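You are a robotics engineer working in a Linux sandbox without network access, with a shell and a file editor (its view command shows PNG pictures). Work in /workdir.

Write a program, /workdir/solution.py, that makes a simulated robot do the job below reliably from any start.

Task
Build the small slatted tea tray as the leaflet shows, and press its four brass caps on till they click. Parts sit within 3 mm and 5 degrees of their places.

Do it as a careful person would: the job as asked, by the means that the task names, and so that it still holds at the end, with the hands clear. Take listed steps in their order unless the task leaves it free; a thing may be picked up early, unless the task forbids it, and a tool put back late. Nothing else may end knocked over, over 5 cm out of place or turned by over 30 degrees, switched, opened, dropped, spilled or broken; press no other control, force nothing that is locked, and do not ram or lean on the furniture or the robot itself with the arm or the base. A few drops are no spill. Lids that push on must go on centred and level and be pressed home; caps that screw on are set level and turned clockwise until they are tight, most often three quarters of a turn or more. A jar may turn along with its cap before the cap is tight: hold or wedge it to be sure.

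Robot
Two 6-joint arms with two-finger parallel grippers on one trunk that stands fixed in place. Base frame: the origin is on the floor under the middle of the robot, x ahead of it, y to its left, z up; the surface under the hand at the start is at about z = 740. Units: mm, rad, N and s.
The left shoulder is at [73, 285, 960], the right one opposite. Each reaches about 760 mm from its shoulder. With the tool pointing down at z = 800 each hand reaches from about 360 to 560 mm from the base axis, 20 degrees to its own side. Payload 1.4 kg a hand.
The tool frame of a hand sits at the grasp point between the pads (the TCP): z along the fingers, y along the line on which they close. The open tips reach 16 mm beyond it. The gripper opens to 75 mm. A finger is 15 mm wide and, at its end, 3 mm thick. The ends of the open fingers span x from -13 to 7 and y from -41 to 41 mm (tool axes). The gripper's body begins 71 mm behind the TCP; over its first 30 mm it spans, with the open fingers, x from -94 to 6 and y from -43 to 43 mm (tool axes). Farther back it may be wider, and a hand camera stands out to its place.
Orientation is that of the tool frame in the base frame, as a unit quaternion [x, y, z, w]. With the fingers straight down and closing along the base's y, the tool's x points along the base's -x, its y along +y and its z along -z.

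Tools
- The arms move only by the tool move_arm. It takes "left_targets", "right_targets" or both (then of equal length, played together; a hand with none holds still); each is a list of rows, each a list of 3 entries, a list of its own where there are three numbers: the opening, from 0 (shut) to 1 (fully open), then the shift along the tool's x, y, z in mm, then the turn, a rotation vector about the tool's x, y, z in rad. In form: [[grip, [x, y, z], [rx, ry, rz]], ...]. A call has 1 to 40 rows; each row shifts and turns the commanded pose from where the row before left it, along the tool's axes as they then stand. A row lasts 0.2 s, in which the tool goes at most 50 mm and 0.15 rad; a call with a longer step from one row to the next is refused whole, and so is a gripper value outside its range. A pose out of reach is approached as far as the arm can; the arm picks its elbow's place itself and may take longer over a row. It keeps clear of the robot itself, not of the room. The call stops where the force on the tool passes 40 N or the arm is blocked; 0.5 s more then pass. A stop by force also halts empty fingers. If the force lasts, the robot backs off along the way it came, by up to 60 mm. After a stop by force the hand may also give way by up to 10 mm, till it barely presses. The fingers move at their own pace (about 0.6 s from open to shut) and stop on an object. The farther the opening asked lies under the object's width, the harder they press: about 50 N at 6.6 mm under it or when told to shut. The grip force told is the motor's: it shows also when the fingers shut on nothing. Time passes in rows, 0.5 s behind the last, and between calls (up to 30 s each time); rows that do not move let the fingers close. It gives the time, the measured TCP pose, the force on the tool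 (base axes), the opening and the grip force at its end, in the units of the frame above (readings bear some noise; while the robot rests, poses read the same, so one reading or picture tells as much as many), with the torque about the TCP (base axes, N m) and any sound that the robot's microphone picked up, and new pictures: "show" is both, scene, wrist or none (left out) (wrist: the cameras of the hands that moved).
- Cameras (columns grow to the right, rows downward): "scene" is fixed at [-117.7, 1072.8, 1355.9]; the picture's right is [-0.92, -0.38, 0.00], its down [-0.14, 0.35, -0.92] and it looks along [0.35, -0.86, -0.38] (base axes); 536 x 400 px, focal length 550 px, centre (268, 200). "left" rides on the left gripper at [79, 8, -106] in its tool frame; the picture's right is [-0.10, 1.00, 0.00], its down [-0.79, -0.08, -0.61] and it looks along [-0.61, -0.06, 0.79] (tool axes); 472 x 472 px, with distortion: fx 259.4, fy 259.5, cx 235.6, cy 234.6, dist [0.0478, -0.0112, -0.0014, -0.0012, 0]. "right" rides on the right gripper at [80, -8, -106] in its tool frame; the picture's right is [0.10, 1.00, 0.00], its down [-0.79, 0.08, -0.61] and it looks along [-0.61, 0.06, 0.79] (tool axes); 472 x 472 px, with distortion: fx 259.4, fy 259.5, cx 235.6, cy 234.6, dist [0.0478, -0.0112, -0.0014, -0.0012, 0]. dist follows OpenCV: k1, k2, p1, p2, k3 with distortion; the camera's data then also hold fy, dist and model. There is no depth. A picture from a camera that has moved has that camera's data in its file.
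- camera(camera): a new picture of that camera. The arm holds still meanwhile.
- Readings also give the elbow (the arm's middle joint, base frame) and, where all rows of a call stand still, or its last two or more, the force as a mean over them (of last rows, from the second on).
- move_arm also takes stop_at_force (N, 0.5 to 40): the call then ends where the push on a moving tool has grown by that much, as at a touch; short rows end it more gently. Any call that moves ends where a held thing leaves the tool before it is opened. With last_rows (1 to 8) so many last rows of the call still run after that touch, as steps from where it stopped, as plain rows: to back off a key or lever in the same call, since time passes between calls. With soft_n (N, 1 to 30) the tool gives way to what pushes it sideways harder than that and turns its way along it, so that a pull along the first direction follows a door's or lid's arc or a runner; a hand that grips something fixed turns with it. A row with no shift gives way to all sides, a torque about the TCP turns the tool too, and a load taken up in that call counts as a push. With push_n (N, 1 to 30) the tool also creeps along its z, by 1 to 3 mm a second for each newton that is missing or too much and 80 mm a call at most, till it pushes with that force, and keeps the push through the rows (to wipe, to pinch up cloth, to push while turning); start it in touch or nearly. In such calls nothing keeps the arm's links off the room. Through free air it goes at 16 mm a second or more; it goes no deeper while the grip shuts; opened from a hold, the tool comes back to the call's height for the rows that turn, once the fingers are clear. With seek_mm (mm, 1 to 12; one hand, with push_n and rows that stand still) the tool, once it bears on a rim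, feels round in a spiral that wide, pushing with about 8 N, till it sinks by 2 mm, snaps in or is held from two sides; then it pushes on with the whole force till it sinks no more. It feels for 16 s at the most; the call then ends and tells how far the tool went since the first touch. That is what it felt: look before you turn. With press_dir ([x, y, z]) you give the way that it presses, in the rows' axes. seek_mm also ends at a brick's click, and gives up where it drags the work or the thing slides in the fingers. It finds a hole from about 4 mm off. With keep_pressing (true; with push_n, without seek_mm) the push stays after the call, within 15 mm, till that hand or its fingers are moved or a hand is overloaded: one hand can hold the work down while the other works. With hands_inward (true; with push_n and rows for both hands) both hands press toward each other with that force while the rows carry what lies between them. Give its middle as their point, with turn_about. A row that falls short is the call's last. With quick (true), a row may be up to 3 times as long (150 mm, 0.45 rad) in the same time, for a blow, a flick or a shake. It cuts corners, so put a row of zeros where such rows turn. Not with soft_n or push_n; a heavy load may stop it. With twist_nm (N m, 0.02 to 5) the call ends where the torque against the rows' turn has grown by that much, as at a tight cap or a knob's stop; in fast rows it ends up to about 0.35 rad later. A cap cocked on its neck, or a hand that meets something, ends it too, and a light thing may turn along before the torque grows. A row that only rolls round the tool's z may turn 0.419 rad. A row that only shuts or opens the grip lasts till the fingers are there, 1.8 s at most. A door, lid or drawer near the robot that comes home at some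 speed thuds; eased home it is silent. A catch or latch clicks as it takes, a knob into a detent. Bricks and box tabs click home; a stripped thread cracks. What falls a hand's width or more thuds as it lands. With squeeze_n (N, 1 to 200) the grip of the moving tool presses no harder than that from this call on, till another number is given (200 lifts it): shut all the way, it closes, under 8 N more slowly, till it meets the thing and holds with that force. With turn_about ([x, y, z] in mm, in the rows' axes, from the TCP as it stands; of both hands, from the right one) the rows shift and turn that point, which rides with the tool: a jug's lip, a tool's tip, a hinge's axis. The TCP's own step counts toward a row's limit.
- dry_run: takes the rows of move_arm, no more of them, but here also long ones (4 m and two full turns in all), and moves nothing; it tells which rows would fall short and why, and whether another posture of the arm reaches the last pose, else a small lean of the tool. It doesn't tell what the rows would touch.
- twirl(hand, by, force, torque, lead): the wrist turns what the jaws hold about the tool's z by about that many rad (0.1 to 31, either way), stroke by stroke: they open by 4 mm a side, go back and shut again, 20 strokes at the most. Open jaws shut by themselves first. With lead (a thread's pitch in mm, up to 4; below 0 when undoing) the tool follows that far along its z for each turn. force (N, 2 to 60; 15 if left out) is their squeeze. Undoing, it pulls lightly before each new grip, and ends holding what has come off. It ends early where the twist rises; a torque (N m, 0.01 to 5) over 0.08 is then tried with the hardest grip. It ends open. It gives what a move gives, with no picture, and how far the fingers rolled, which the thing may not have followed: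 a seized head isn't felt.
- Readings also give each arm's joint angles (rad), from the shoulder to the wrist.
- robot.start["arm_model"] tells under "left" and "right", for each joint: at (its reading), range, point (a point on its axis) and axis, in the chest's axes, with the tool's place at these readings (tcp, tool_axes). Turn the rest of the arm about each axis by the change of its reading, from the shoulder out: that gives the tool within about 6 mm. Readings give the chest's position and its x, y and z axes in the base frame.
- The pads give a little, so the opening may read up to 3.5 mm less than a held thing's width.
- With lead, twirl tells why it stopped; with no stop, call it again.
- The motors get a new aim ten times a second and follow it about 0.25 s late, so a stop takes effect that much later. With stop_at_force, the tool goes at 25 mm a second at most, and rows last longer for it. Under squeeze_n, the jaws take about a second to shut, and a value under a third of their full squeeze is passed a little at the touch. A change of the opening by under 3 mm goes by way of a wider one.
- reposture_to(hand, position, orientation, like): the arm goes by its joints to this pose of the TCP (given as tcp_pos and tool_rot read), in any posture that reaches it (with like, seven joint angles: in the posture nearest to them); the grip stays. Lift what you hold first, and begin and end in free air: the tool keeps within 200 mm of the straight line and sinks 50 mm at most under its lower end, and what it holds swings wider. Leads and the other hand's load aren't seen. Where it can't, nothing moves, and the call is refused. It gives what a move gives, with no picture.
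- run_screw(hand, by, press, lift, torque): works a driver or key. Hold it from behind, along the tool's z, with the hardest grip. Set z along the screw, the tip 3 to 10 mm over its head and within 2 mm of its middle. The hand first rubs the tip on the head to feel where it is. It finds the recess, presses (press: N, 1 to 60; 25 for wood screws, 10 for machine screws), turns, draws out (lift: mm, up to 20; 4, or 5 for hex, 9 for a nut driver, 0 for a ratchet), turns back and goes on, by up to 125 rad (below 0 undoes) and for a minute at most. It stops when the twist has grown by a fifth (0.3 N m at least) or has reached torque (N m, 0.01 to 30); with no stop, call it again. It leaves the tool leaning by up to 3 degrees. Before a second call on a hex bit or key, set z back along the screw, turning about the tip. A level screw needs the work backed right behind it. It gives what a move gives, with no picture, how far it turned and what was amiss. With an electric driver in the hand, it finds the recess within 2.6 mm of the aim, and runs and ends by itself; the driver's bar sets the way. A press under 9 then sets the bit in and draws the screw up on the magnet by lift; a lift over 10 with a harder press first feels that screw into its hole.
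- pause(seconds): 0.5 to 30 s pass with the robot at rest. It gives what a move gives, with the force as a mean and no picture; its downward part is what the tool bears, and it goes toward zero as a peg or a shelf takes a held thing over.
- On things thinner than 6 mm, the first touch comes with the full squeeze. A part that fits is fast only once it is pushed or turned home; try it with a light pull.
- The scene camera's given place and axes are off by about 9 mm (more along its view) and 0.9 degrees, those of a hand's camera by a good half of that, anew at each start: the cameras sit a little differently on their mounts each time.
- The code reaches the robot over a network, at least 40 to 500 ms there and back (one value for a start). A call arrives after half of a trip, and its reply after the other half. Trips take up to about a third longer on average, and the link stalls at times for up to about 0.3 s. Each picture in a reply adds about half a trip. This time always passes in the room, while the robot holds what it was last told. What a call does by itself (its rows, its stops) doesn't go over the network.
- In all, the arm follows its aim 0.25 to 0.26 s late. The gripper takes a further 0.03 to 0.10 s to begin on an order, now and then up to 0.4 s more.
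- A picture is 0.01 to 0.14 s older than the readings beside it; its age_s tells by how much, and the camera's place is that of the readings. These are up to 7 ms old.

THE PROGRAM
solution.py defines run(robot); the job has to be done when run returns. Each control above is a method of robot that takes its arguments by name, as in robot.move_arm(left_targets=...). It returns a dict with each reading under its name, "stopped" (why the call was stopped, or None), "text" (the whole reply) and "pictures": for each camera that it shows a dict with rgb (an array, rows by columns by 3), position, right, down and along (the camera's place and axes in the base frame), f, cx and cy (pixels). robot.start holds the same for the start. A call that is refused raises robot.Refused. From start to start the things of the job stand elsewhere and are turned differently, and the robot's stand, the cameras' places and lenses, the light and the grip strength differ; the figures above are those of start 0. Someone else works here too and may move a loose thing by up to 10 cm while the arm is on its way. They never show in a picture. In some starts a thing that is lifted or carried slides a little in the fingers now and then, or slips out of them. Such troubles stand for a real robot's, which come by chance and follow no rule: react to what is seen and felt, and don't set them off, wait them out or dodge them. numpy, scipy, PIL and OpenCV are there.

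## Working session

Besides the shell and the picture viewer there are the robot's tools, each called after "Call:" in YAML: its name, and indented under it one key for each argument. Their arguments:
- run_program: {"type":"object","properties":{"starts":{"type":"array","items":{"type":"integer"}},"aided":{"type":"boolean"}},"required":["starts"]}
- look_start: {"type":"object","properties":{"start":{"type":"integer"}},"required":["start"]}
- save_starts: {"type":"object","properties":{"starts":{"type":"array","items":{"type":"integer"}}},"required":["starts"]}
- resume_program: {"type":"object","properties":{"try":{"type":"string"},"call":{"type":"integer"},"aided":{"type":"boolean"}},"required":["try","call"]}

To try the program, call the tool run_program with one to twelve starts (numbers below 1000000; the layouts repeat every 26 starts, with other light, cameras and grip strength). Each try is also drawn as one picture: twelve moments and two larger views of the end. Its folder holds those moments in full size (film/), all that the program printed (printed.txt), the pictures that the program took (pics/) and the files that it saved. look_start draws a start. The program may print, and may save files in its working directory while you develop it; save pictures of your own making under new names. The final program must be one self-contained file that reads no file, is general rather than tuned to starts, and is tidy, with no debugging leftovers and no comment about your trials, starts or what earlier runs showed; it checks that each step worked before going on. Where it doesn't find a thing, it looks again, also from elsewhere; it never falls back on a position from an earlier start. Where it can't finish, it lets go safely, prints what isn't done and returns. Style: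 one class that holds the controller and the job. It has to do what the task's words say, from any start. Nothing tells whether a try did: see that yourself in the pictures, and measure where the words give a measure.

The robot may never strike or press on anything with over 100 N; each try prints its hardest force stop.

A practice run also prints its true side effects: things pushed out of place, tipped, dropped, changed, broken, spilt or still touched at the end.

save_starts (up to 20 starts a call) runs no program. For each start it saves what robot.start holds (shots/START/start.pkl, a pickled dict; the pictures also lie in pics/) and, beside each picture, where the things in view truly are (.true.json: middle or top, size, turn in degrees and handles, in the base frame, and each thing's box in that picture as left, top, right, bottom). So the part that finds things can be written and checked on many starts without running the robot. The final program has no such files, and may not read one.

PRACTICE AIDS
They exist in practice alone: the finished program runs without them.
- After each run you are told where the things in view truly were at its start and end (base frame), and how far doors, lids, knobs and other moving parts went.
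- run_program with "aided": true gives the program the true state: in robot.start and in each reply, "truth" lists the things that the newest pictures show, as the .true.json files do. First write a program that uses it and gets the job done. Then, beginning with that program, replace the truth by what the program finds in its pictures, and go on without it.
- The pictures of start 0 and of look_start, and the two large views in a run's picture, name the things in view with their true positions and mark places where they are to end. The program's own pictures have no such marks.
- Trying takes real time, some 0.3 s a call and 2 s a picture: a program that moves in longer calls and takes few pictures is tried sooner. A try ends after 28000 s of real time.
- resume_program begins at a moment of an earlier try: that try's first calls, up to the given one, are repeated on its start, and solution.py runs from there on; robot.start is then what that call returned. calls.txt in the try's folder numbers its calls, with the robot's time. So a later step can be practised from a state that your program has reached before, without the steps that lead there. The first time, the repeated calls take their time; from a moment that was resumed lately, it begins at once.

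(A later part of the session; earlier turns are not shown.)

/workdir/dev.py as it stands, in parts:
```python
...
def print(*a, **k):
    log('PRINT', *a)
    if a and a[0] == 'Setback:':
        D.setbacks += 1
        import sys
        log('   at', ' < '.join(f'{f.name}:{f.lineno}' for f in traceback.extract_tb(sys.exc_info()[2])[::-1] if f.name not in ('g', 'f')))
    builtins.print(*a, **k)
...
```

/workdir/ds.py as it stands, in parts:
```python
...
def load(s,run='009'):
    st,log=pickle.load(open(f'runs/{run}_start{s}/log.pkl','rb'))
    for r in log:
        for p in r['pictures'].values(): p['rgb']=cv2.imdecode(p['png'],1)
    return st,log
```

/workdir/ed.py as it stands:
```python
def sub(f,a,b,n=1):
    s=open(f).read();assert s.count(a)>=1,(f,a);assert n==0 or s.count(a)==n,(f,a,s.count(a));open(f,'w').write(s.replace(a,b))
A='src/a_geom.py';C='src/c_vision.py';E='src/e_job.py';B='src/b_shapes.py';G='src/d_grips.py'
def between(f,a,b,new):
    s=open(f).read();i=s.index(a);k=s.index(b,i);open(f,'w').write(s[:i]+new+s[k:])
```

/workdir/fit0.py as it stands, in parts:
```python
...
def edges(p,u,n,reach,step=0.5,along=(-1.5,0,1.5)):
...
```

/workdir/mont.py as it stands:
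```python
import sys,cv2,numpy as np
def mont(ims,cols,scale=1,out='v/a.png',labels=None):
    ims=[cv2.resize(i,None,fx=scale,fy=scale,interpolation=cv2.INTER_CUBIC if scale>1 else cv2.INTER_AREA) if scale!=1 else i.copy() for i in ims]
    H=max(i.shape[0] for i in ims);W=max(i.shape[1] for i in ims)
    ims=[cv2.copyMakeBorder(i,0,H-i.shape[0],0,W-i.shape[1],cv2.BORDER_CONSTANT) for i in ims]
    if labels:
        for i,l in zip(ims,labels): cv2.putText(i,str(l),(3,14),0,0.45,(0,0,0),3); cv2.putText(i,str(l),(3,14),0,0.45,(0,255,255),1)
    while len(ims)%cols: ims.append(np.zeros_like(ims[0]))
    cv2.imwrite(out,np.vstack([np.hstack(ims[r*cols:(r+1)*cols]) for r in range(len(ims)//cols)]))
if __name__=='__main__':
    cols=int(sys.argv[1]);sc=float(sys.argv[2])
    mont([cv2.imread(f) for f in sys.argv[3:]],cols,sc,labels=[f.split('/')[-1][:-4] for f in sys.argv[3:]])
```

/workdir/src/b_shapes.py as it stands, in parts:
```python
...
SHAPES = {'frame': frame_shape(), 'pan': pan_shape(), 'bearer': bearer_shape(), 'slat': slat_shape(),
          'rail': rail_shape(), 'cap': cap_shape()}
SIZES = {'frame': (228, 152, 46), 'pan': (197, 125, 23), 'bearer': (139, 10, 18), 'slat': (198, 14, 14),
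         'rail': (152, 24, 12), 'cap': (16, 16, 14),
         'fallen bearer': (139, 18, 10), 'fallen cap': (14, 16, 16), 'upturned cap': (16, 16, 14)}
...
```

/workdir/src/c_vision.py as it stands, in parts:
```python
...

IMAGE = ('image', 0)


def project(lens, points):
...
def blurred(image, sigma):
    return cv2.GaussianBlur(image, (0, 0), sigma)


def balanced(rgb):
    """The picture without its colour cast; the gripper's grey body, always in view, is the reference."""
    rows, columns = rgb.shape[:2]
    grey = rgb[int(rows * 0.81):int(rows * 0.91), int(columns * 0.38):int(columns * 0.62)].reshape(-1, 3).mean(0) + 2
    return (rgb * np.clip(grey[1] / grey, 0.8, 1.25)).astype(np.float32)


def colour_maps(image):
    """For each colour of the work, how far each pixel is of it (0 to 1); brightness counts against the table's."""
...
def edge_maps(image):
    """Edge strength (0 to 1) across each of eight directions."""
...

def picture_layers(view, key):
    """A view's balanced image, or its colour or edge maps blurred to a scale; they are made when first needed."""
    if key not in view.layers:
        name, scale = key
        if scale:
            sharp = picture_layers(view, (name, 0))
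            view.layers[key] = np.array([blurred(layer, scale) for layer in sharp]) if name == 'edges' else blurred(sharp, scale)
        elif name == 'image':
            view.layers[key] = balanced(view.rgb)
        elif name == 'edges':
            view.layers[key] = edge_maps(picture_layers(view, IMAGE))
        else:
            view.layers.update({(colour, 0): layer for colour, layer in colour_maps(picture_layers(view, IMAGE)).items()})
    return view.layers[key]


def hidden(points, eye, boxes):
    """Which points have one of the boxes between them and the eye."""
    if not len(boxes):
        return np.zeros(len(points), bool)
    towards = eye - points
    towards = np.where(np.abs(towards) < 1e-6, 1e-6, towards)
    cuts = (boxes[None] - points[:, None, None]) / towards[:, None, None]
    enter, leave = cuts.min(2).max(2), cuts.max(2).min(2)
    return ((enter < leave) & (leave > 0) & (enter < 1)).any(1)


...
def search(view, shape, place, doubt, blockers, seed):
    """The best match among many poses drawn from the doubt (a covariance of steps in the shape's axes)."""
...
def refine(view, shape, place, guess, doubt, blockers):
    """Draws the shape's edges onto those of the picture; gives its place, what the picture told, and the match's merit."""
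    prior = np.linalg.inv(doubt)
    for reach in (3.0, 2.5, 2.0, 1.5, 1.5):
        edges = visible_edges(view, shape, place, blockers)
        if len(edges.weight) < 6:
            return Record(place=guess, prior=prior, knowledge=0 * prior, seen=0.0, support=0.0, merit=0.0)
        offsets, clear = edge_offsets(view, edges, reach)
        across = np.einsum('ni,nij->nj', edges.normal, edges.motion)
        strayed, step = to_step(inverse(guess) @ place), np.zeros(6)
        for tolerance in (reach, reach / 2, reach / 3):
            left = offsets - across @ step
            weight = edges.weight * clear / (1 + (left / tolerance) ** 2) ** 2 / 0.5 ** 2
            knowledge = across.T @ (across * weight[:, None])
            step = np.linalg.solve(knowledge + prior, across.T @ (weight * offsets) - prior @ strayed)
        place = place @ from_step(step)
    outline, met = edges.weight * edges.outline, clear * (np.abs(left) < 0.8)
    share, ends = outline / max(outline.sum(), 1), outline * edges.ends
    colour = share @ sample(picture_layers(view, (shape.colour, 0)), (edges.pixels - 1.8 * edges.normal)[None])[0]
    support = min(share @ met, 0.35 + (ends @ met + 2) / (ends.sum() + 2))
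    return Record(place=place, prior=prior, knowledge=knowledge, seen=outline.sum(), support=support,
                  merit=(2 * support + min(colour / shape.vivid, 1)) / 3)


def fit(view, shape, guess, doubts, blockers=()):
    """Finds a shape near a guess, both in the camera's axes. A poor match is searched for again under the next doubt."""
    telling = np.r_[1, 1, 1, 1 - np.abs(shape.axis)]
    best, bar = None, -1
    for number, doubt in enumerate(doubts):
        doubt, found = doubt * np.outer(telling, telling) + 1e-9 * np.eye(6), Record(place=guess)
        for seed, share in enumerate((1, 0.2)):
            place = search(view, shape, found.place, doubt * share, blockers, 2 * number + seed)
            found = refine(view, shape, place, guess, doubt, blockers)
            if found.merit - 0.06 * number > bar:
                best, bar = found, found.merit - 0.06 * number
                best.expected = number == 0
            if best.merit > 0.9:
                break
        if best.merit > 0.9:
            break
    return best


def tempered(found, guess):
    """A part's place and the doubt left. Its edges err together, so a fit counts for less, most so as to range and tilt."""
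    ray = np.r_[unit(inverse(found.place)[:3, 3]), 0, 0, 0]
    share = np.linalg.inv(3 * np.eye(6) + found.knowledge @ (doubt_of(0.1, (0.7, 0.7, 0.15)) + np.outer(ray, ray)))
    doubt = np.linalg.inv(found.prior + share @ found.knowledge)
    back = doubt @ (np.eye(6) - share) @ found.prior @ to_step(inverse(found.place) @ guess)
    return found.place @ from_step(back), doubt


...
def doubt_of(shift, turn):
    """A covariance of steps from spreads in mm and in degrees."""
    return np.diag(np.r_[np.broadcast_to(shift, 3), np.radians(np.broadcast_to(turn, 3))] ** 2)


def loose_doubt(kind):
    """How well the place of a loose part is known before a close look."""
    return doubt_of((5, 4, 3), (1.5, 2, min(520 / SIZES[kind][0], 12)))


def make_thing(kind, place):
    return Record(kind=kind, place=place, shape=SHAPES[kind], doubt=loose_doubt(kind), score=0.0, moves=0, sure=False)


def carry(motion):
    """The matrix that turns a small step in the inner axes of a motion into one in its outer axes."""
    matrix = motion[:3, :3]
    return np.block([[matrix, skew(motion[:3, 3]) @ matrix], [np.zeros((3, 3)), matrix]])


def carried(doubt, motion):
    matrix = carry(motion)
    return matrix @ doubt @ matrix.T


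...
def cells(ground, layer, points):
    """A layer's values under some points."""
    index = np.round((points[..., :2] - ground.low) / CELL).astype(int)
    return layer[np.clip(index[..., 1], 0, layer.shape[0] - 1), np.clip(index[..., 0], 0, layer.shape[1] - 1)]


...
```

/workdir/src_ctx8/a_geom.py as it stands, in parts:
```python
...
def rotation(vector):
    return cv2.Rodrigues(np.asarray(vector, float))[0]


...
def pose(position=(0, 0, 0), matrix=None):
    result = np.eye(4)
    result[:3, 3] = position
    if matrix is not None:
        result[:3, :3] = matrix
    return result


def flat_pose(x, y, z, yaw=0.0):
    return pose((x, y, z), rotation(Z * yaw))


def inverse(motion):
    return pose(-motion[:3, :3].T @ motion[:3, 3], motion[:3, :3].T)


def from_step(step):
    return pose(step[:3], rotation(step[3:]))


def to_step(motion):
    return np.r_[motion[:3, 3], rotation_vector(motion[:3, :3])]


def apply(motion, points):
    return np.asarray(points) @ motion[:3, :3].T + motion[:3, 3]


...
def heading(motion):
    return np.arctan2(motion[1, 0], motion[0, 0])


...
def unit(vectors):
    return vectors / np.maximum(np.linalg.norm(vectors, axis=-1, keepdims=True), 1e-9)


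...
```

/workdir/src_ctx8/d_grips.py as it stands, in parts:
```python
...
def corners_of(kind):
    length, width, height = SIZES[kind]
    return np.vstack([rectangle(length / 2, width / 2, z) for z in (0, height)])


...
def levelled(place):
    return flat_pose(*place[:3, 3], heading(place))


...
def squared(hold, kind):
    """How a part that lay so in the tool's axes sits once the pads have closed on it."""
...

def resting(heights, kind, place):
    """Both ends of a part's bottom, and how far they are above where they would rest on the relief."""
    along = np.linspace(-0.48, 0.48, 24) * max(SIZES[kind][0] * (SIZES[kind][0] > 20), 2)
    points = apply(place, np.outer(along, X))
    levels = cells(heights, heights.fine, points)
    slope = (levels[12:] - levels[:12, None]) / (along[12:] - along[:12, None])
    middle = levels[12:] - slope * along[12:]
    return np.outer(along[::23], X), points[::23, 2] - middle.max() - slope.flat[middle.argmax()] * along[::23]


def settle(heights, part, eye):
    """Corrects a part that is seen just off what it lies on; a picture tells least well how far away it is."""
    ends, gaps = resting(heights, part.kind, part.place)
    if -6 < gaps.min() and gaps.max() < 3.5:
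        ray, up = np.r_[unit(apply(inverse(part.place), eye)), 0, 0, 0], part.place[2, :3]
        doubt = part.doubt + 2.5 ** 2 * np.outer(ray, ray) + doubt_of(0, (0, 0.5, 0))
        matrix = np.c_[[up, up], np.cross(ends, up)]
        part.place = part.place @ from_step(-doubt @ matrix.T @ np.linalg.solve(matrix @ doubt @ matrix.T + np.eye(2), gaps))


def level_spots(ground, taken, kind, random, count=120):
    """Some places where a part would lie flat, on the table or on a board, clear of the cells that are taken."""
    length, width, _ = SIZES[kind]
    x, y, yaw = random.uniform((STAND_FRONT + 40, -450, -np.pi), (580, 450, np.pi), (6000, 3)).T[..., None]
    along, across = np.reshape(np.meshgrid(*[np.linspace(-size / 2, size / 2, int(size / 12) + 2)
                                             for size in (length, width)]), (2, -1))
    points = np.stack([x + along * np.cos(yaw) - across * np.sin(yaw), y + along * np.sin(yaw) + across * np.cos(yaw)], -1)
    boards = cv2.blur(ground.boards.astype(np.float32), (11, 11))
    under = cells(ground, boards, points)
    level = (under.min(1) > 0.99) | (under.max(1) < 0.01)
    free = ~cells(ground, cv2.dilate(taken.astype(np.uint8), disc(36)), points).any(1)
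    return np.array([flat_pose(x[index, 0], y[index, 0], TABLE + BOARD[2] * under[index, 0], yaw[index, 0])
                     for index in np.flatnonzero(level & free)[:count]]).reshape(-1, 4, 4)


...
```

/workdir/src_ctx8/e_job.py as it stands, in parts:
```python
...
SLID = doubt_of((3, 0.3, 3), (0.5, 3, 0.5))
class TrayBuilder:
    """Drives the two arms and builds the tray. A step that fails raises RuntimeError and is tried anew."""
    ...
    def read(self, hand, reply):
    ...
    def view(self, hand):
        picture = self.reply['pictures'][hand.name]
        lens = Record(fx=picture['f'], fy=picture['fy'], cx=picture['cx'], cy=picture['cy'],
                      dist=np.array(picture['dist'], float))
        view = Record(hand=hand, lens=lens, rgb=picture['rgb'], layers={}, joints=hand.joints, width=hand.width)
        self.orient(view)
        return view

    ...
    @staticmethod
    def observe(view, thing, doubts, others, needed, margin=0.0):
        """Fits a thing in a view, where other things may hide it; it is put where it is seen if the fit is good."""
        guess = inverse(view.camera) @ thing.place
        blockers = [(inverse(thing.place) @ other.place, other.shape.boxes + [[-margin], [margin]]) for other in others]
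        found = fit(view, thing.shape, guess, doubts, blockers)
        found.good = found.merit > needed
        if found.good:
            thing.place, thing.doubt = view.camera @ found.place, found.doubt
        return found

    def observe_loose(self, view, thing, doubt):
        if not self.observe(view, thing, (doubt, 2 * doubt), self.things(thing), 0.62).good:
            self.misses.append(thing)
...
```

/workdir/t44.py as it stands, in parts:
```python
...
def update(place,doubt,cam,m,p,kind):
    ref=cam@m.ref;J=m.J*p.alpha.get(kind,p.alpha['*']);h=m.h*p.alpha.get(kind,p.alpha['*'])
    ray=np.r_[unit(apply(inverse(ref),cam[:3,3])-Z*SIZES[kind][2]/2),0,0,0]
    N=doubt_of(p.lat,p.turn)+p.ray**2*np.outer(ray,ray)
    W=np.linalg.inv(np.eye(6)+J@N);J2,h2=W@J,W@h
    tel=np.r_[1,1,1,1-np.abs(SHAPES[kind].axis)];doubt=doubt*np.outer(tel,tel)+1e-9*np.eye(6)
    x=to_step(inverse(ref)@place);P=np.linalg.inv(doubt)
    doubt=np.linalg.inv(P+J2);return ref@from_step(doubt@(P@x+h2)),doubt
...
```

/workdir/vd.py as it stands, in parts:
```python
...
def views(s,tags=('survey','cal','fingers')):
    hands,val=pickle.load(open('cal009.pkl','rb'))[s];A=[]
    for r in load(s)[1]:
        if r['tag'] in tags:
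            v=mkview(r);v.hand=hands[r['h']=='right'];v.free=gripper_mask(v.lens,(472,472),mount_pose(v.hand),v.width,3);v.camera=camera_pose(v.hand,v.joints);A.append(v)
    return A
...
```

```bash
cd /workdir; cat > p2.py <<'EOF'
from ed import *
sub(C,"IMAGE = ('image', 0)\n","IMAGE = ('image', 0)\nLATEST = Record(view=None, layers={})\n")
between(C,"def picture_layers(","def hidden(",'''def picture_layers(view, key):
    """A view's balanced image, or its colour or edge maps blurred to a scale; those of the latest view are kept."""
    if view is not LATEST.view:
        LATEST.view, LATEST.layers = view, {IMAGE: balanced(view.rgb)}
    layers, (name, scale) = LATEST.layers, key
    if key not in layers:
        if scale:
            sharp = picture_layers(view, (name, 0))
            layers[key] = np.array([blurred(layer, scale) for layer in sharp]) if name == 'edges' else blurred(sharp, scale)
        elif name == 'edges':
            layers[key] = edge_maps(layers[IMAGE])
        else:
            layers.update({(colour, 0): layer for colour, layer in colour_maps(layers[IMAGE]).items()})
    return layers[key]


''')
sub(E,"rgb=picture['rgb'], layers={}, joints","rgb=picture['rgb'], joints")
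sub(E,'''    def observe(view, thing, doubts, others, needed, margin=0.0):''','''    def observe(view, thing, doubts, others, needed, margin=0.0):''')
sub(E,'''        if found.good:
            thing.place, thing.doubt = view.camera @ found.place, found.doubt
        return found
''','''        if found.good:
            whole = found.place, np.linalg.inv(found.prior + found.knowledge)
            place, thing.doubt = whole if thing.kind == 'frame' else tempered(found, guess)
            thing.place = view.camera @ place
        return found
''')
between(G,"def settle(","def level_spots(",'''def settle(heights, part):
    """Corrects a part that is seen just off what it lies on, and tells whether it was; its tilt is then known well."""
    ends, gaps = resting(heights, part.kind, part.place)
    if abs(gaps.mean()) > 7 or np.ptp(gaps) > SIZES[part.kind][0] / 22:
        return False
    matrix = np.c_[[part.place[2, :3]] * 2, np.cross(ends, part.place[2, :3])]
    gain = part.doubt @ matrix.T @ np.linalg.inv(matrix @ part.doubt @ matrix.T + 2.5 ** 2 + 0.5 ** 2 * np.eye(2))
    part.place, part.doubt = part.place @ from_step(-gain @ gaps), part.doubt - gain @ matrix @ part.doubt
    return True


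''')
EOF
python3 p2.py; cat > t46.py <<'E'
# chain on the picks with the program's own functions; argv: shift along the axis of the first guess
exec(open('off.py').read())
DATA=pickle.load(open('picks.pkl','rb'))
def full(l): return Record(lens=l.lens,rgb=cv2.imdecode(l.png,1),free=np.unpackbits(l.free)[:472*472].reshape(472,472)>0,camera=l.camera)
obs=TrayBuilder.observe
def chain(d,off):
    part=make_thing(d.kind,d.start@pose(off));others=[make_thing(k,p) for k,p in d.others];H=Record(low=np.zeros(2),fine=np.full((2,2),float(d.level)));M=[]
    V=[full(l) for l in d.views]
    for i in (0,1):
        near=loose_doubt(d.kind) if i==0 else part.doubt+doubt_of(.3,.1)
        f=obs(V[i],part,(near,near+loose_doubt(d.kind),near+astray_doubt(d.kind)),others,.62);M.append((f.merit,f.expected,settle(H,part)))
    hold=inverse(d.close)@part.place;s=abs(hold[1,2]);keep=np.array([1,0,1,0,1,0])
    doubt=carried(part.doubt,hold)*np.outer(keep,keep)+doubt_of((.5+2*s,.4,.4+3*s),(.6+10*s,.2+2*s,.5));hold=squared(hold,d.kind)
    for i in (2,3):
        T=d.views[i].tool;part.place=T@hold
        shares,needed=((0,.3),.45) if d.kind=='cap' else ((0,1,5),.5)
        f=obs(V[i],part,[carried(doubt+x*SLID,inverse(hold)) for x in shares],[],needed);hold=inverse(T)@part.place;M.append((f.merit,f.expected,True))
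        doubt=doubt_of((.4,.2,.25),(.2,.15,.2))
    return part.place,M
def astray_doubt(k): return doubt_of((18,5,7),(4,4,min(520/SIZES[k][0],12))) if k!='cap' else 2*loose_doubt(k)
for off in eval(sys.argv[1]):
  for k in sys.argv[2:]:
    E=[];MM=[]
    for d in DATA:
        if d.kind!=k: continue
        T,M=chain(d,off);e=apply(T,Z*SIZES[k][2]/2)-d.true_mid;tool=d.views[3].tool
        fw=unit(-tool[:3,0]*(1,1,0)+tool[:3,2]*(1,1,0));e=[e@fw,e@np.cross(Z,fw),e[2],np.ptp(apply(T,corners_of(k))[:,2])-d.true_range];E.append(e);M=np.array(M,float);MM.append(M[:,0])
        if max(np.abs(e))>3 or M[:,0].min()<.75 or not M[2:,1].all() or not M[:,2].all(): print('   ',d.run,d.views[3].n,np.array(e),M.T.tolist().__repr__()[:0],M[:,0],M[:,1],M[:2,2])
    E=np.array(E);print(off,k,'mean',E.mean(0),'sd',E.std(0),'max',abs(E).max(0),'merit min',np.min(MM,0),'med',np.median(MM,0))
E
time python3 t46.py "[(0,0,0)]" slat bearer rail cap
```

```text
    028_start1 120 [ 0.24 -0.56  1.    2.08]  [0.97 0.96 0.99 1.  ] [1. 1. 1. 0.] [1. 1.]
    028_start1 126 [-0.13 -0.08 -0.57 -2.31]  [0.96 0.98 0.97 0.94] [1. 0. 1. 0.] [1. 1.]
    028_start3 92 [ 0.33 -0.14 -3.18 -1.6 ]  [1.   0.97 0.96 0.98] [1. 1. 1. 1.] [1. 1.]
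    028_start5 86 [ 1.09  0.19 -2.42  2.  ]  [1.   1.   0.94 0.92] [1. 1. 1. 1.] [0. 1.]
    028_start5 92 [-0.07 -0.27  0.96 -3.28]  [1.   0.85 0.98 0.88] [1. 1. 0. 0.] [1. 1.]
    028_start12 139 [ 0.27 -0.98  0.76  0.19]  [0.96 0.96 0.99 0.95] [1. 1. 1. 0.] [1. 1.]
    028_start12 171 [-0.3   0.11 -3.38  7.13]  [0.99 0.94 1.   0.83] [1. 1. 1. 1.] [0. 0.]
    028_start17 198 [ 0.01 -0.71 -3.92 -2.39]  [1.   0.96 1.   0.91] [1. 1. 1. 1.] [0. 0.]
    028_start24 145 [-0.86  0.8  -2.51  3.13]  [1.   1.   0.99 0.95] [1. 1. 1. 0.] [1. 1.]
(0, 0, 0) slat mean [ 0.51 -0.1  -0.78  0.24] sd [0.73 0.64 1.29 1.8 ] max [2.28 1.54 3.92 7.13] merit min [0.92 0.85 0.94 0.83] med [1.   0.99 0.99 0.95]
    028_start1 73 [0.71 0.14 0.15 0.64]  [0.84 0.86 0.93 0.96] [1. 1. 1. 0.] [0. 0.]
    028_start7 52 [ 1.72  0.46 -2.54 -6.22]  [0.91 0.9  0.93 0.91] [1. 1. 1. 1.] [0. 0.]
(0, 0, 0) bearer mean [ 0.6   0.1   0.36 -0.32] sd [0.8  0.46 1.09 1.89] max [1.72 0.99 2.54 6.22] merit min [0.82 0.86 0.86 0.88] med [0.94 0.93 0.93 0.92]
    028_start17 204 [ 3.15 -0.47 -1.2  -2.03]  [0.9  0.89 0.81 0.81] [1. 1. 1. 1.] [1. 1.]
    028_start24 151 [ 3.   -0.7  -0.52 -0.95]  [1.   0.99 0.91 0.84] [1. 1. 1. 1.] [1. 1.]
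(0, 0, 0) rail mean [ 1.7   0.05 -0.3  -0.62] sd [1.04 0.73 0.5  0.76] max [3.15 1.61 1.2  2.03] merit min [0.85 0.86 0.81 0.75] med [0.98 0.96 0.91 0.92]
    028_start1 144 [ 0.92 -0.04 -0.19  0.55]  [0.75 0.92 0.84 0.81] [1. 1. 1. 1.] [1. 1.]
    028_start17 230 [-0.34  1.11  1.65  0.75]  [0.81 0.86 0.62 0.75] [1. 1. 1. 1.] [1. 1.]
    028_start17 240 [ 3.29  0.77 -1.11  0.47]  [0.81 0.91 1.   0.76] [1. 1. 1. 1.] [1. 1.]
(0, 0, 0) cap mean [0.64 0.08 0.42 0.34] sd [1.16 0.96 1.07 0.44] max [3.29 1.9  1.99 1.24] merit min [0.75 0.79 0.62 0.75] med [0.87 0.91 0.93 0.85]
real	0m15.021s
user	0m28.613s
sys	0m0.698s
```

```bash
cd /workdir; cat > p3.py <<'EOF'
from ed import *
sub(C,"best.expected = number == 0","best.surprise = number")
between(C,"def loose_doubt(","def carry(",'''def loose_doubt(kind):
    """How well the place of a loose part is known before a close look; it is taken to rest on the table or a board."""
    return doubt_of((5, 4, 2.5), (1, 0.25, min(520 / SIZES[kind][0], 12)))


def make_thing(kind, place):
    return Record(kind=kind, place=place, shape=SHAPES[kind], doubt=loose_doubt(kind), score=0.0, moves=0, tries=0,
                  sure=False, aslant=False)


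''')
between(G,"def resting(","def level_spots(",'''def resting(floor, kind, place):
    """The pose in which a part would rest at its place: flat, or with one end up on a board."""
    along = np.linspace(-0.48, 0.48, 24) * max(SIZES[kind][0] * (SIZES[kind][0] > 20), 2)
    levels = cells(floor, floor.fine, apply(levelled(place), np.outer(along, X)))
    slopes = (levels[12:] - levels[:12, None]) / (along[12:] - along[:12, None])
    middles = levels[12:] - slopes * along[12:]
    return flat_pose(*place[:2, 3], middles.max(), heading(place)) @ pose(matrix=rotation(-Y * slopes.flat[middles.argmax()]))


''')
EOF
python3 p3.py; python3 - <<'EOF'
s=open('/workdir/t46.py').read()
s=s.replace("""    for i in (0,1):
        near=loose_doubt(d.kind) if i==0 else part.doubt+doubt_of(.3,.1)
        f=obs(V[i],part,(near,near+loose_doubt(d.kind),near+astray_doubt(d.kind)),others,.62);M.append((f.merit,f.expected,settle(H,part)))""",
"""    part.place=resting(H,d.kind,part.place)
    for i in (0,1):
        near=loose_doubt(d.kind) if i==0 else part.doubt+doubt_of(.3,.1);sh=near+doubt_of((min(SIZES[d.kind][0]/8,18)+3,6,0),(0,0,4))
        f=obs(V[i],part,(near,sh,sh+doubt_of((0,0,7),(4,4,0))),others,.62);M.append((f.merit,f.surprise,f.surprise<2))""")
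s=s.replace("""f=obs(V[i],part,[carried(doubt+x*SLID,inverse(hold)) for x in shares],[],needed);hold=inverse(T)@part.place;M.append((f.merit,f.expected,True))""",
"""f=obs(V[i],part,[carried(doubt+x*SLID,inverse(hold)) for x in shares],[],needed);st=to_step(inverse(T)@part.place@inverse(hold));slid=np.linalg.norm(st[:3])>3.5 or abs(st[4])>.07
        if f.surprise and not slid: part.place=T@hold
        hold=inverse(T)@part.place;M.append((f.merit,f.surprise,not(f.surprise and slid)))""")
s=s.replace("or not M[2:,1].all() or","or").replace("M[:2,2]","M[:,2]")
open('/workdir/t46.py','w').write(s)
EOF
time python3 t46.py "[(0,0,0)]" slat bearer rail cap;  python3 t46.py "[(20,5,0),(-25,-6,0)]" slat rail
```

```text
    028_start5 92 [ 1.68 -0.16 -2.66  4.21]  [1.   0.8  0.99 0.92] [0. 0. 2. 1.] [1. 1. 0. 1.]
    028_start12 171 [-0.32  0.15 -4.    8.65]  [0.98 0.96 1.   0.86] [2. 0. 0. 0.] [0. 1. 1. 1.]
(0, 0, 0) slat mean [ 0.66 -0.08 -0.9   0.42] sd [0.75 0.65 1.15 1.79] max [2.22 1.59 4.   8.65] merit min [0.89 0.8  0.94 0.86] med [0.99 0.99 0.99 0.96]
    028_start1 73 [ 1.06  0.11 -0.52  1.44]  [0.74 0.88 0.92 0.94] [0. 0. 0. 0.] [1. 1. 1. 1.]
    028_start12 52 [-0.14  0.41  3.41  0.92]  [0.96 0.91 0.9  0.93] [0. 0. 0. 0.] [1. 1. 1. 1.]
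(0, 0, 0) bearer mean [0.5  0.11 0.74 0.36] sd [1.03 0.46 1.15 0.89] max [2.79 0.99 3.41 1.78] merit min [0.74 0.88 0.87 0.91] med [0.94 0.92 0.93 0.93]
    028_start17 204 [ 3.16 -0.45 -1.16 -1.37]  [0.92 0.89 0.82 0.79] [0. 0. 0. 0.] [1. 1. 1. 1.]
    028_start24 151 [ 3.03 -0.7  -0.54 -0.93]  [1.   0.99 0.91 0.84] [0. 0. 0. 0.] [1. 1. 1. 1.]
(0, 0, 0) rail mean [ 1.7   0.04 -0.29 -0.5 ] sd [1.06 0.74 0.5  0.65] max [3.16 1.64 1.16 1.37] merit min [0.87 0.86 0.8  0.75] med [0.98 0.96 0.91 0.92]
    028_start17 230 [-0.24  1.03  1.39  0.51]  [0.78 0.86 0.69 0.75] [0. 0. 1. 0.] [1. 1. 1. 1.]
    028_start17 240 [ 3.15  0.77 -1.03  0.42]  [0.81 0.89 1.   0.75] [0. 0. 0. 0.] [1. 1. 1. 1.]
(0, 0, 0) cap mean [0.64 0.07 0.4  0.41] sd [1.18 0.96 1.01 0.41] max [3.15 1.91 1.96 1.25] merit min [0.76 0.79 0.69 0.75] med [0.87 0.9  0.93 0.86]
    028_start5 92 [ 0.19 -0.47  0.27 -1.37]  [0.65 0.94 0.97 0.89] [0. 2. 0. 1.] [1. 0. 1. 0.]
    028_start12 105 [-0.34 -0.55 -0.32  5.44]  [0.9  0.9  0.99 0.99] [0. 0. 1. 0.] [1. 1. 0. 1.]
    028_start12 171 [-0.33  0.15 -3.97  8.65]  [0.98 0.96 1.   0.86] [2. 0. 0. 0.] [0. 1. 1. 1.]
    028_start17 198 [ 0.54 -0.37  0.2   2.29]  [0.96 0.89 1.   0.96] [1. 0. 0. 1.] [1. 1. 1. 0.]
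(20, 5, 0) slat mean [ 0.66 -0.08 -0.9   0.41] sd [0.85 0.63 1.28 1.92] max [2.4  1.45 3.97 8.65] merit min [0.65 0.89 0.94 0.86] med [0.92 0.99 0.99 0.96]
    028_start17 204 [ 3.32 -0.44 -1.31 -1.4 ]  [0.92 0.89 0.82 0.79] [0. 0. 0. 0.] [1. 1. 1. 1.]
    028_start24 151 [ 3.5  -0.63 -1.12 -0.69]  [0.99 0.98 0.91 0.84] [0. 0. 0. 0.] [1. 1. 1. 1.]
(20, 5, 0) rail mean [ 1.87  0.06 -0.46 -0.47] sd [1.12 0.73 0.57 0.65] max [3.5  1.65 1.31 1.4 ] merit min [0.87 0.86 0.8  0.76] med [0.97 0.96 0.92 0.92]
    028_start12 105 [-0.49 -0.5   1.2  -0.33]  [0.92 0.99 1.   0.95] [0. 1. 0. 1.] [1. 1. 1. 0.]
    028_start12 171 [-0.39  0.52 -7.92 -3.31]  [0.9  0.93 1.   0.79] [0. 1. 0. 0.] [1. 1. 1. 1.]
    028_start17 191 [ 0.4  -0.71  1.31 -0.69]  [0.92 0.96 0.91 0.99] [0. 0. 1. 1.] [1. 1. 0. 0.]
    028_start24 121 [-1.27  1.06  3.88  0.57]  [0.91 0.97 1.   0.93] [0. 1. 0. 0.] [1. 1. 1. 1.]
(-25, -6, 0) slat mean [ 0.41 -0.07 -0.54 -0.06] sd [0.75 0.66 1.75 1.1 ] max [2.23 1.59 7.92 3.31] merit min [0.89 0.91 0.91 0.79] med [0.94 0.99 0.99 0.96]
    028_start1 132 [ 1.57  0.29 -1.58  0.44]  [0.96 0.86 0.78 0.73] [0. 0. 0. 0.] [1. 1. 1. 1.]
    028_start17 210 [-41.75   1.27  -0.14   1.04]  [0.75 0.89 0.8  0.87] [1. 2. 1. 0.] [1. 0. 0. 1.]
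    028_start24 151 [ 3.   -0.7  -0.52 -0.94]  [1.   0.99 0.91 0.84] [1. 0. 0. 0.] [1. 1. 1. 1.]
(-25, -6, 0) rail mean [-4.37  0.07 -0.47 -0.06] sd [15.29  0.63  0.66  0.78] max [41.75  1.27  1.58  1.34] merit min [0.75 0.86 0.78 0.73] med [0.97 0.96 0.91 0.87]
real	0m17.109s
user	0m32.717s
sys	0m0.707s
```

```bash
cd /workdir; python3 mont.py 3 0.55 runs/028_start12/v168.jpg runs/028_start12/v169.jpg runs/028_start12/v170.jpg runs/028_start17/v207.jpg runs/028_start17/v208.jpg runs/028_start17/v209.jpg; grep "v168 \|v169 \|v170 \|v171 " runs/028_start12/log.txt | cut -c1-160
```

```text
[368 1054s]   v168 loose slat mer 0.98 sup 0.97 col 1.00 n 79 moved [-0.4 -0.3 -3.1] [-4.4  2.9  0.3] sd [0.2 0.1 1. ] | err [ 4.6 -3.3 -3.4] 
[370 1056s]   v169 loose slat mer 0.94 sup 0.91 col 0.99 n 88 moved [ 0.6 -0.2 -0.2] [-1.2 -0.2 -0.1] sd [0.2 0.1 0.9] | err [ 4.6 -2.8 -3.7] 
[377 1068s]   v170 held slat mer 1.00 sup 1.00 col 1.00 n 41 moved [ 0.2 -0.7 -0. ] [-0.7 -5.2 -0.4] sd [0.3 0.2 1.3] | err [ 3.2 -3.2 -1.5] 
[378 1072s]   v171 held slat mer 0.92 sup 0.88 col 1.00 n 42 moved [ 0.2 -0.1 -0.2] [ 0.  -0.5  0.1] sd [0.2 0.1 0.4] | err [-0.4  0.6 -5.7] 
[378 1072s]   v171 frame frame mer 0.93 sup 0.89 col 0.94 n 172 moved [ 1.2 -3.9  1.7] [-0.2 -0.5 -0.1] sd [0.1 0.2 0.2] | err [-0.2  0.  -0.3] 
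```

View /workdir/v/a.png

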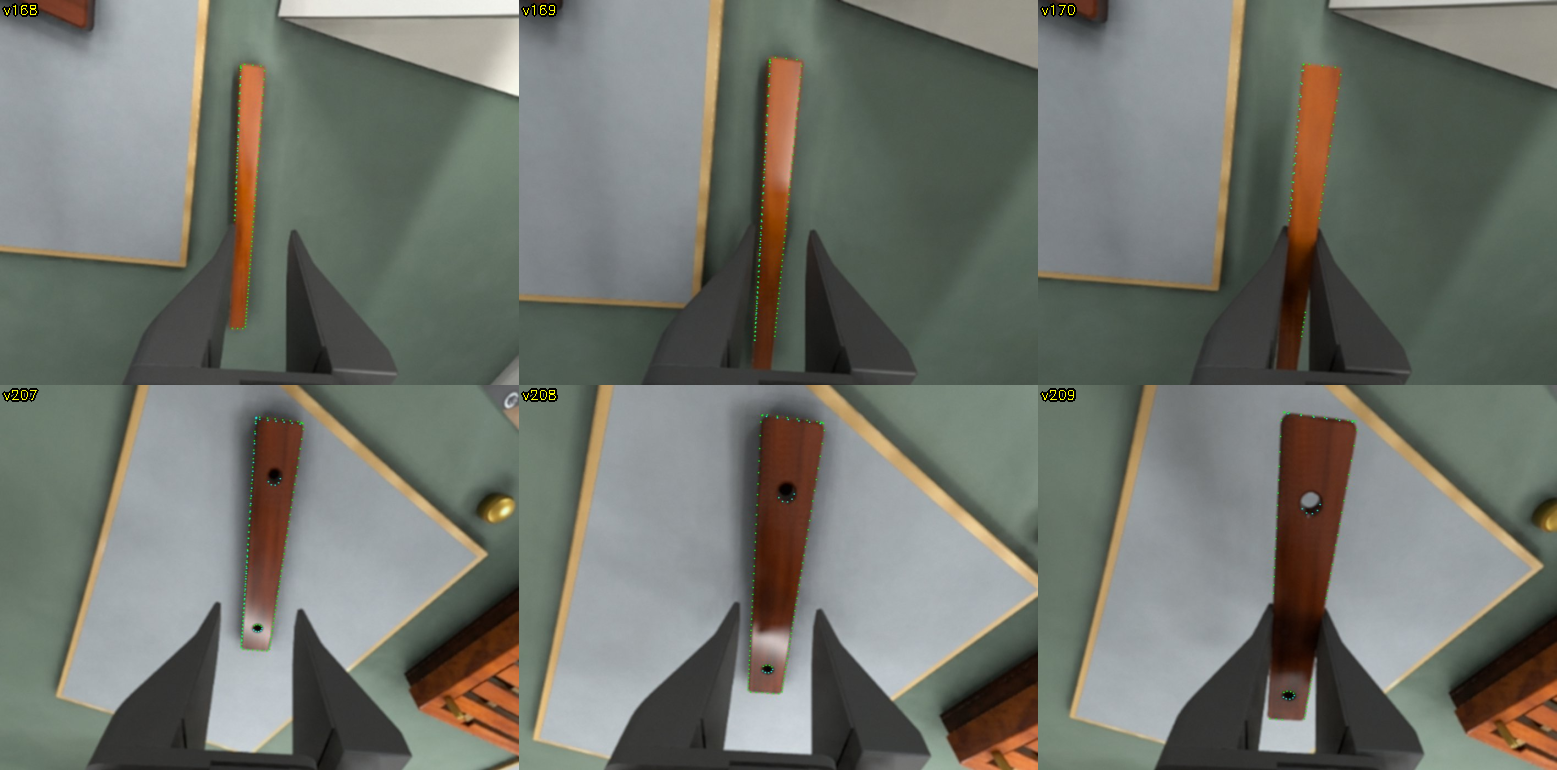

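```bash
cd /workdir; cat > p4.py <<'EOF'
from ed import *
sub(C,"return Record(place=guess, prior=prior, knowledge=0 * prior, seen=0.0, support=0.0, merit=0.0)","return Record(place=guess, prior=prior, knowledge=0 * prior, across=np.eye(6), seen=0.0, support=0.0, merit=0.0)")
sub(C,"knowledge=knowledge, seen=outline.sum(), support=support,","knowledge=knowledge, across=across, seen=outline.sum(), support=support,")
between(C,"def fit(","def tempered(",'''def fit(view, shape, guess, doubts, blockers=()):
    """Finds a shape near a guess, both in the camera's axes.

    A poor match is searched for again under the next doubt. What that finds must be better, and not the same edges.
    """
    telling = np.r_[1, 1, 1, 1 - np.abs(shape.axis)]
    best = None
    for number, doubt in enumerate(doubts):
        doubt, found = doubt * np.outer(telling, telling) + 1e-9 * np.eye(6), Record(place=guess)
        for seed, share in enumerate((1, 0.2)):
            place = search(view, shape, found.place, doubt * share, blockers, 2 * number + seed)
            found = refine(view, shape, place, guess, doubt, blockers)
            found.surprise, best = number, best or found
            apart = np.abs(best.across @ to_step(inverse(best.place) @ found.place)).max()
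            if found.merit - 0.06 * (number - best.surprise) > best.merit and (number == best.surprise or apart > 2.5):
                best = found
            if best.merit > 0.9:
                return best
    return best


''')
sub(C,"+ np.outer(ray, ray)))","+ 2 * np.outer(ray, ray)))")
EOF
python3 p4.py; sed -i 's/^        if f.surprise and not slid.*$//; s/not(f.surprise and slid)/not slid/' t46.py; python3 t46.py "[(0,0,0)]" slat bearer rail cap;  python3 t46.py "[(20,5,0),(-25,-6,0)]" slat
```

```text
    028_start5 92 [ 0.64 -0.36 -0.35 -0.19]  [1.   0.93 0.99 0.92] [0. 1. 0. 1.] [1. 1. 0. 1.]
    028_start12 171 [-0.21  0.1  -2.82  5.73]  [0.98 0.96 1.   0.84] [2. 0. 0. 0.] [0. 1. 1. 1.]
    028_start17 191 [ 0.51 -0.7   1.23 -0.67]  [0.99 0.96 0.91 0.99] [0. 0. 1. 1.] [1. 1. 0. 0.]
(0, 0, 0) slat mean [ 0.64 -0.09 -0.72  0.19] sd [0.71 0.65 1.09 1.37] max [2.44 1.59 2.82 5.73] merit min [0.89 0.92 0.91 0.83] med [0.99 0.99 0.99 0.95]
    028_start1 73 [ 1.12  0.1  -0.57  1.44]  [0.74 0.88 0.92 0.93] [0. 0. 0. 0.] [1. 1. 1. 1.]
    028_start7 52 [ 3.17  0.44 -1.21  0.94]  [0.88 0.92 0.98 0.9 ] [0. 0. 0. 0.] [1. 1. 1. 1.]
(0, 0, 0) bearer mean [0.59 0.1  0.68 0.34] sd [1.1  0.47 1.12 0.88] max [3.17 1.05 2.91 1.8 ] merit min [0.74 0.88 0.87 0.9 ] med [0.94 0.93 0.93 0.93]
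(0, 0, 0) rail mean [ 1.59  0.04 -0.17 -0.5 ] sd [1.02 0.74 0.51 0.66] max [3.   1.64 1.04 1.37] merit min [0.87 0.86 0.8  0.75] med [0.98 0.96 0.91 0.92]
    028_start17 230 [-0.3   1.12  1.51  0.49]  [0.78 0.87 0.62 0.75] [0. 0. 0. 0.] [1. 1. 1. 1.]
    028_start17 240 [ 3.13  0.77 -1.02  0.42]  [0.81 0.89 1.   0.75] [0. 0. 0. 0.] [1. 1. 1. 1.]
(0, 0, 0) cap mean [0.62 0.08 0.44 0.4 ] sd [1.17 0.97 1.02 0.41] max [3.13 1.91 1.99 1.25] merit min [0.76 0.79 0.62 0.75] med [0.87 0.9  0.93 0.86]
    028_start5 68 [-0.23  0.28  0.88  7.07]  [0.94 0.96 0.99 0.92] [0. 0. 0. 1.] [1. 1. 1. 1.]
    028_start5 92 [ 0.85 -0.34 -0.75  0.83]  [0.65 0.85 0.99 0.93] [0. 1. 1. 1.] [1. 1. 0. 1.]
    028_start12 171 [-8.9   0.11 -4.4  -1.67]  [0.98 0.96 1.   0.87] [2. 0. 0. 1.] [0. 1. 1. 0.]
    028_start17 198 [ 0.46 -0.1   2.93  2.89]  [0.96 0.89 1.   0.97] [1. 0. 0. 2.] [1. 1. 1. 0.]
(20, 5, 0) slat mean [ 0.53 -0.05 -0.82  0.34] sd [1.77 0.63 1.41 1.56] max [8.9  1.47 4.4  7.07] merit min [0.65 0.85 0.93 0.82] med [0.92 0.98 0.99 0.95]
    028_start5 92 [ 0.98 -0.35 -0.61 -0.35]  [1.   0.93 0.97 0.92] [0. 0. 0. 1.] [1. 1. 1. 0.]
    028_start12 171 [-8.89  0.44 -6.94  1.51]  [0.9  0.94 1.   0.9 ] [0. 1. 0. 1.] [1. 1. 1. 0.]
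    028_start12 203 [ 1.23  0.19  3.58 15.63]  [0.91 0.99 1.   0.85] [0. 0. 0. 1.] [1. 1. 1. 0.]
    028_start17 191 [ 0.47 -0.7   0.62 -0.76]  [0.92 0.96 0.91 1.  ] [0. 0. 1. 1.] [1. 1. 0. 0.]
    028_start24 121 [-1.34  1.06  3.89  0.52]  [0.91 0.98 1.   0.93] [0. 1. 0. 0.] [1. 1. 1. 1.]
(-25, -6, 0) slat mean [ 0.13 -0.07 -0.35  0.36] sd [1.61 0.65 1.74 2.61] max [ 8.89  1.59  6.94 15.63] merit min [0.89 0.91 0.91 0.82] med [0.94 0.99 0.99 0.95]
```

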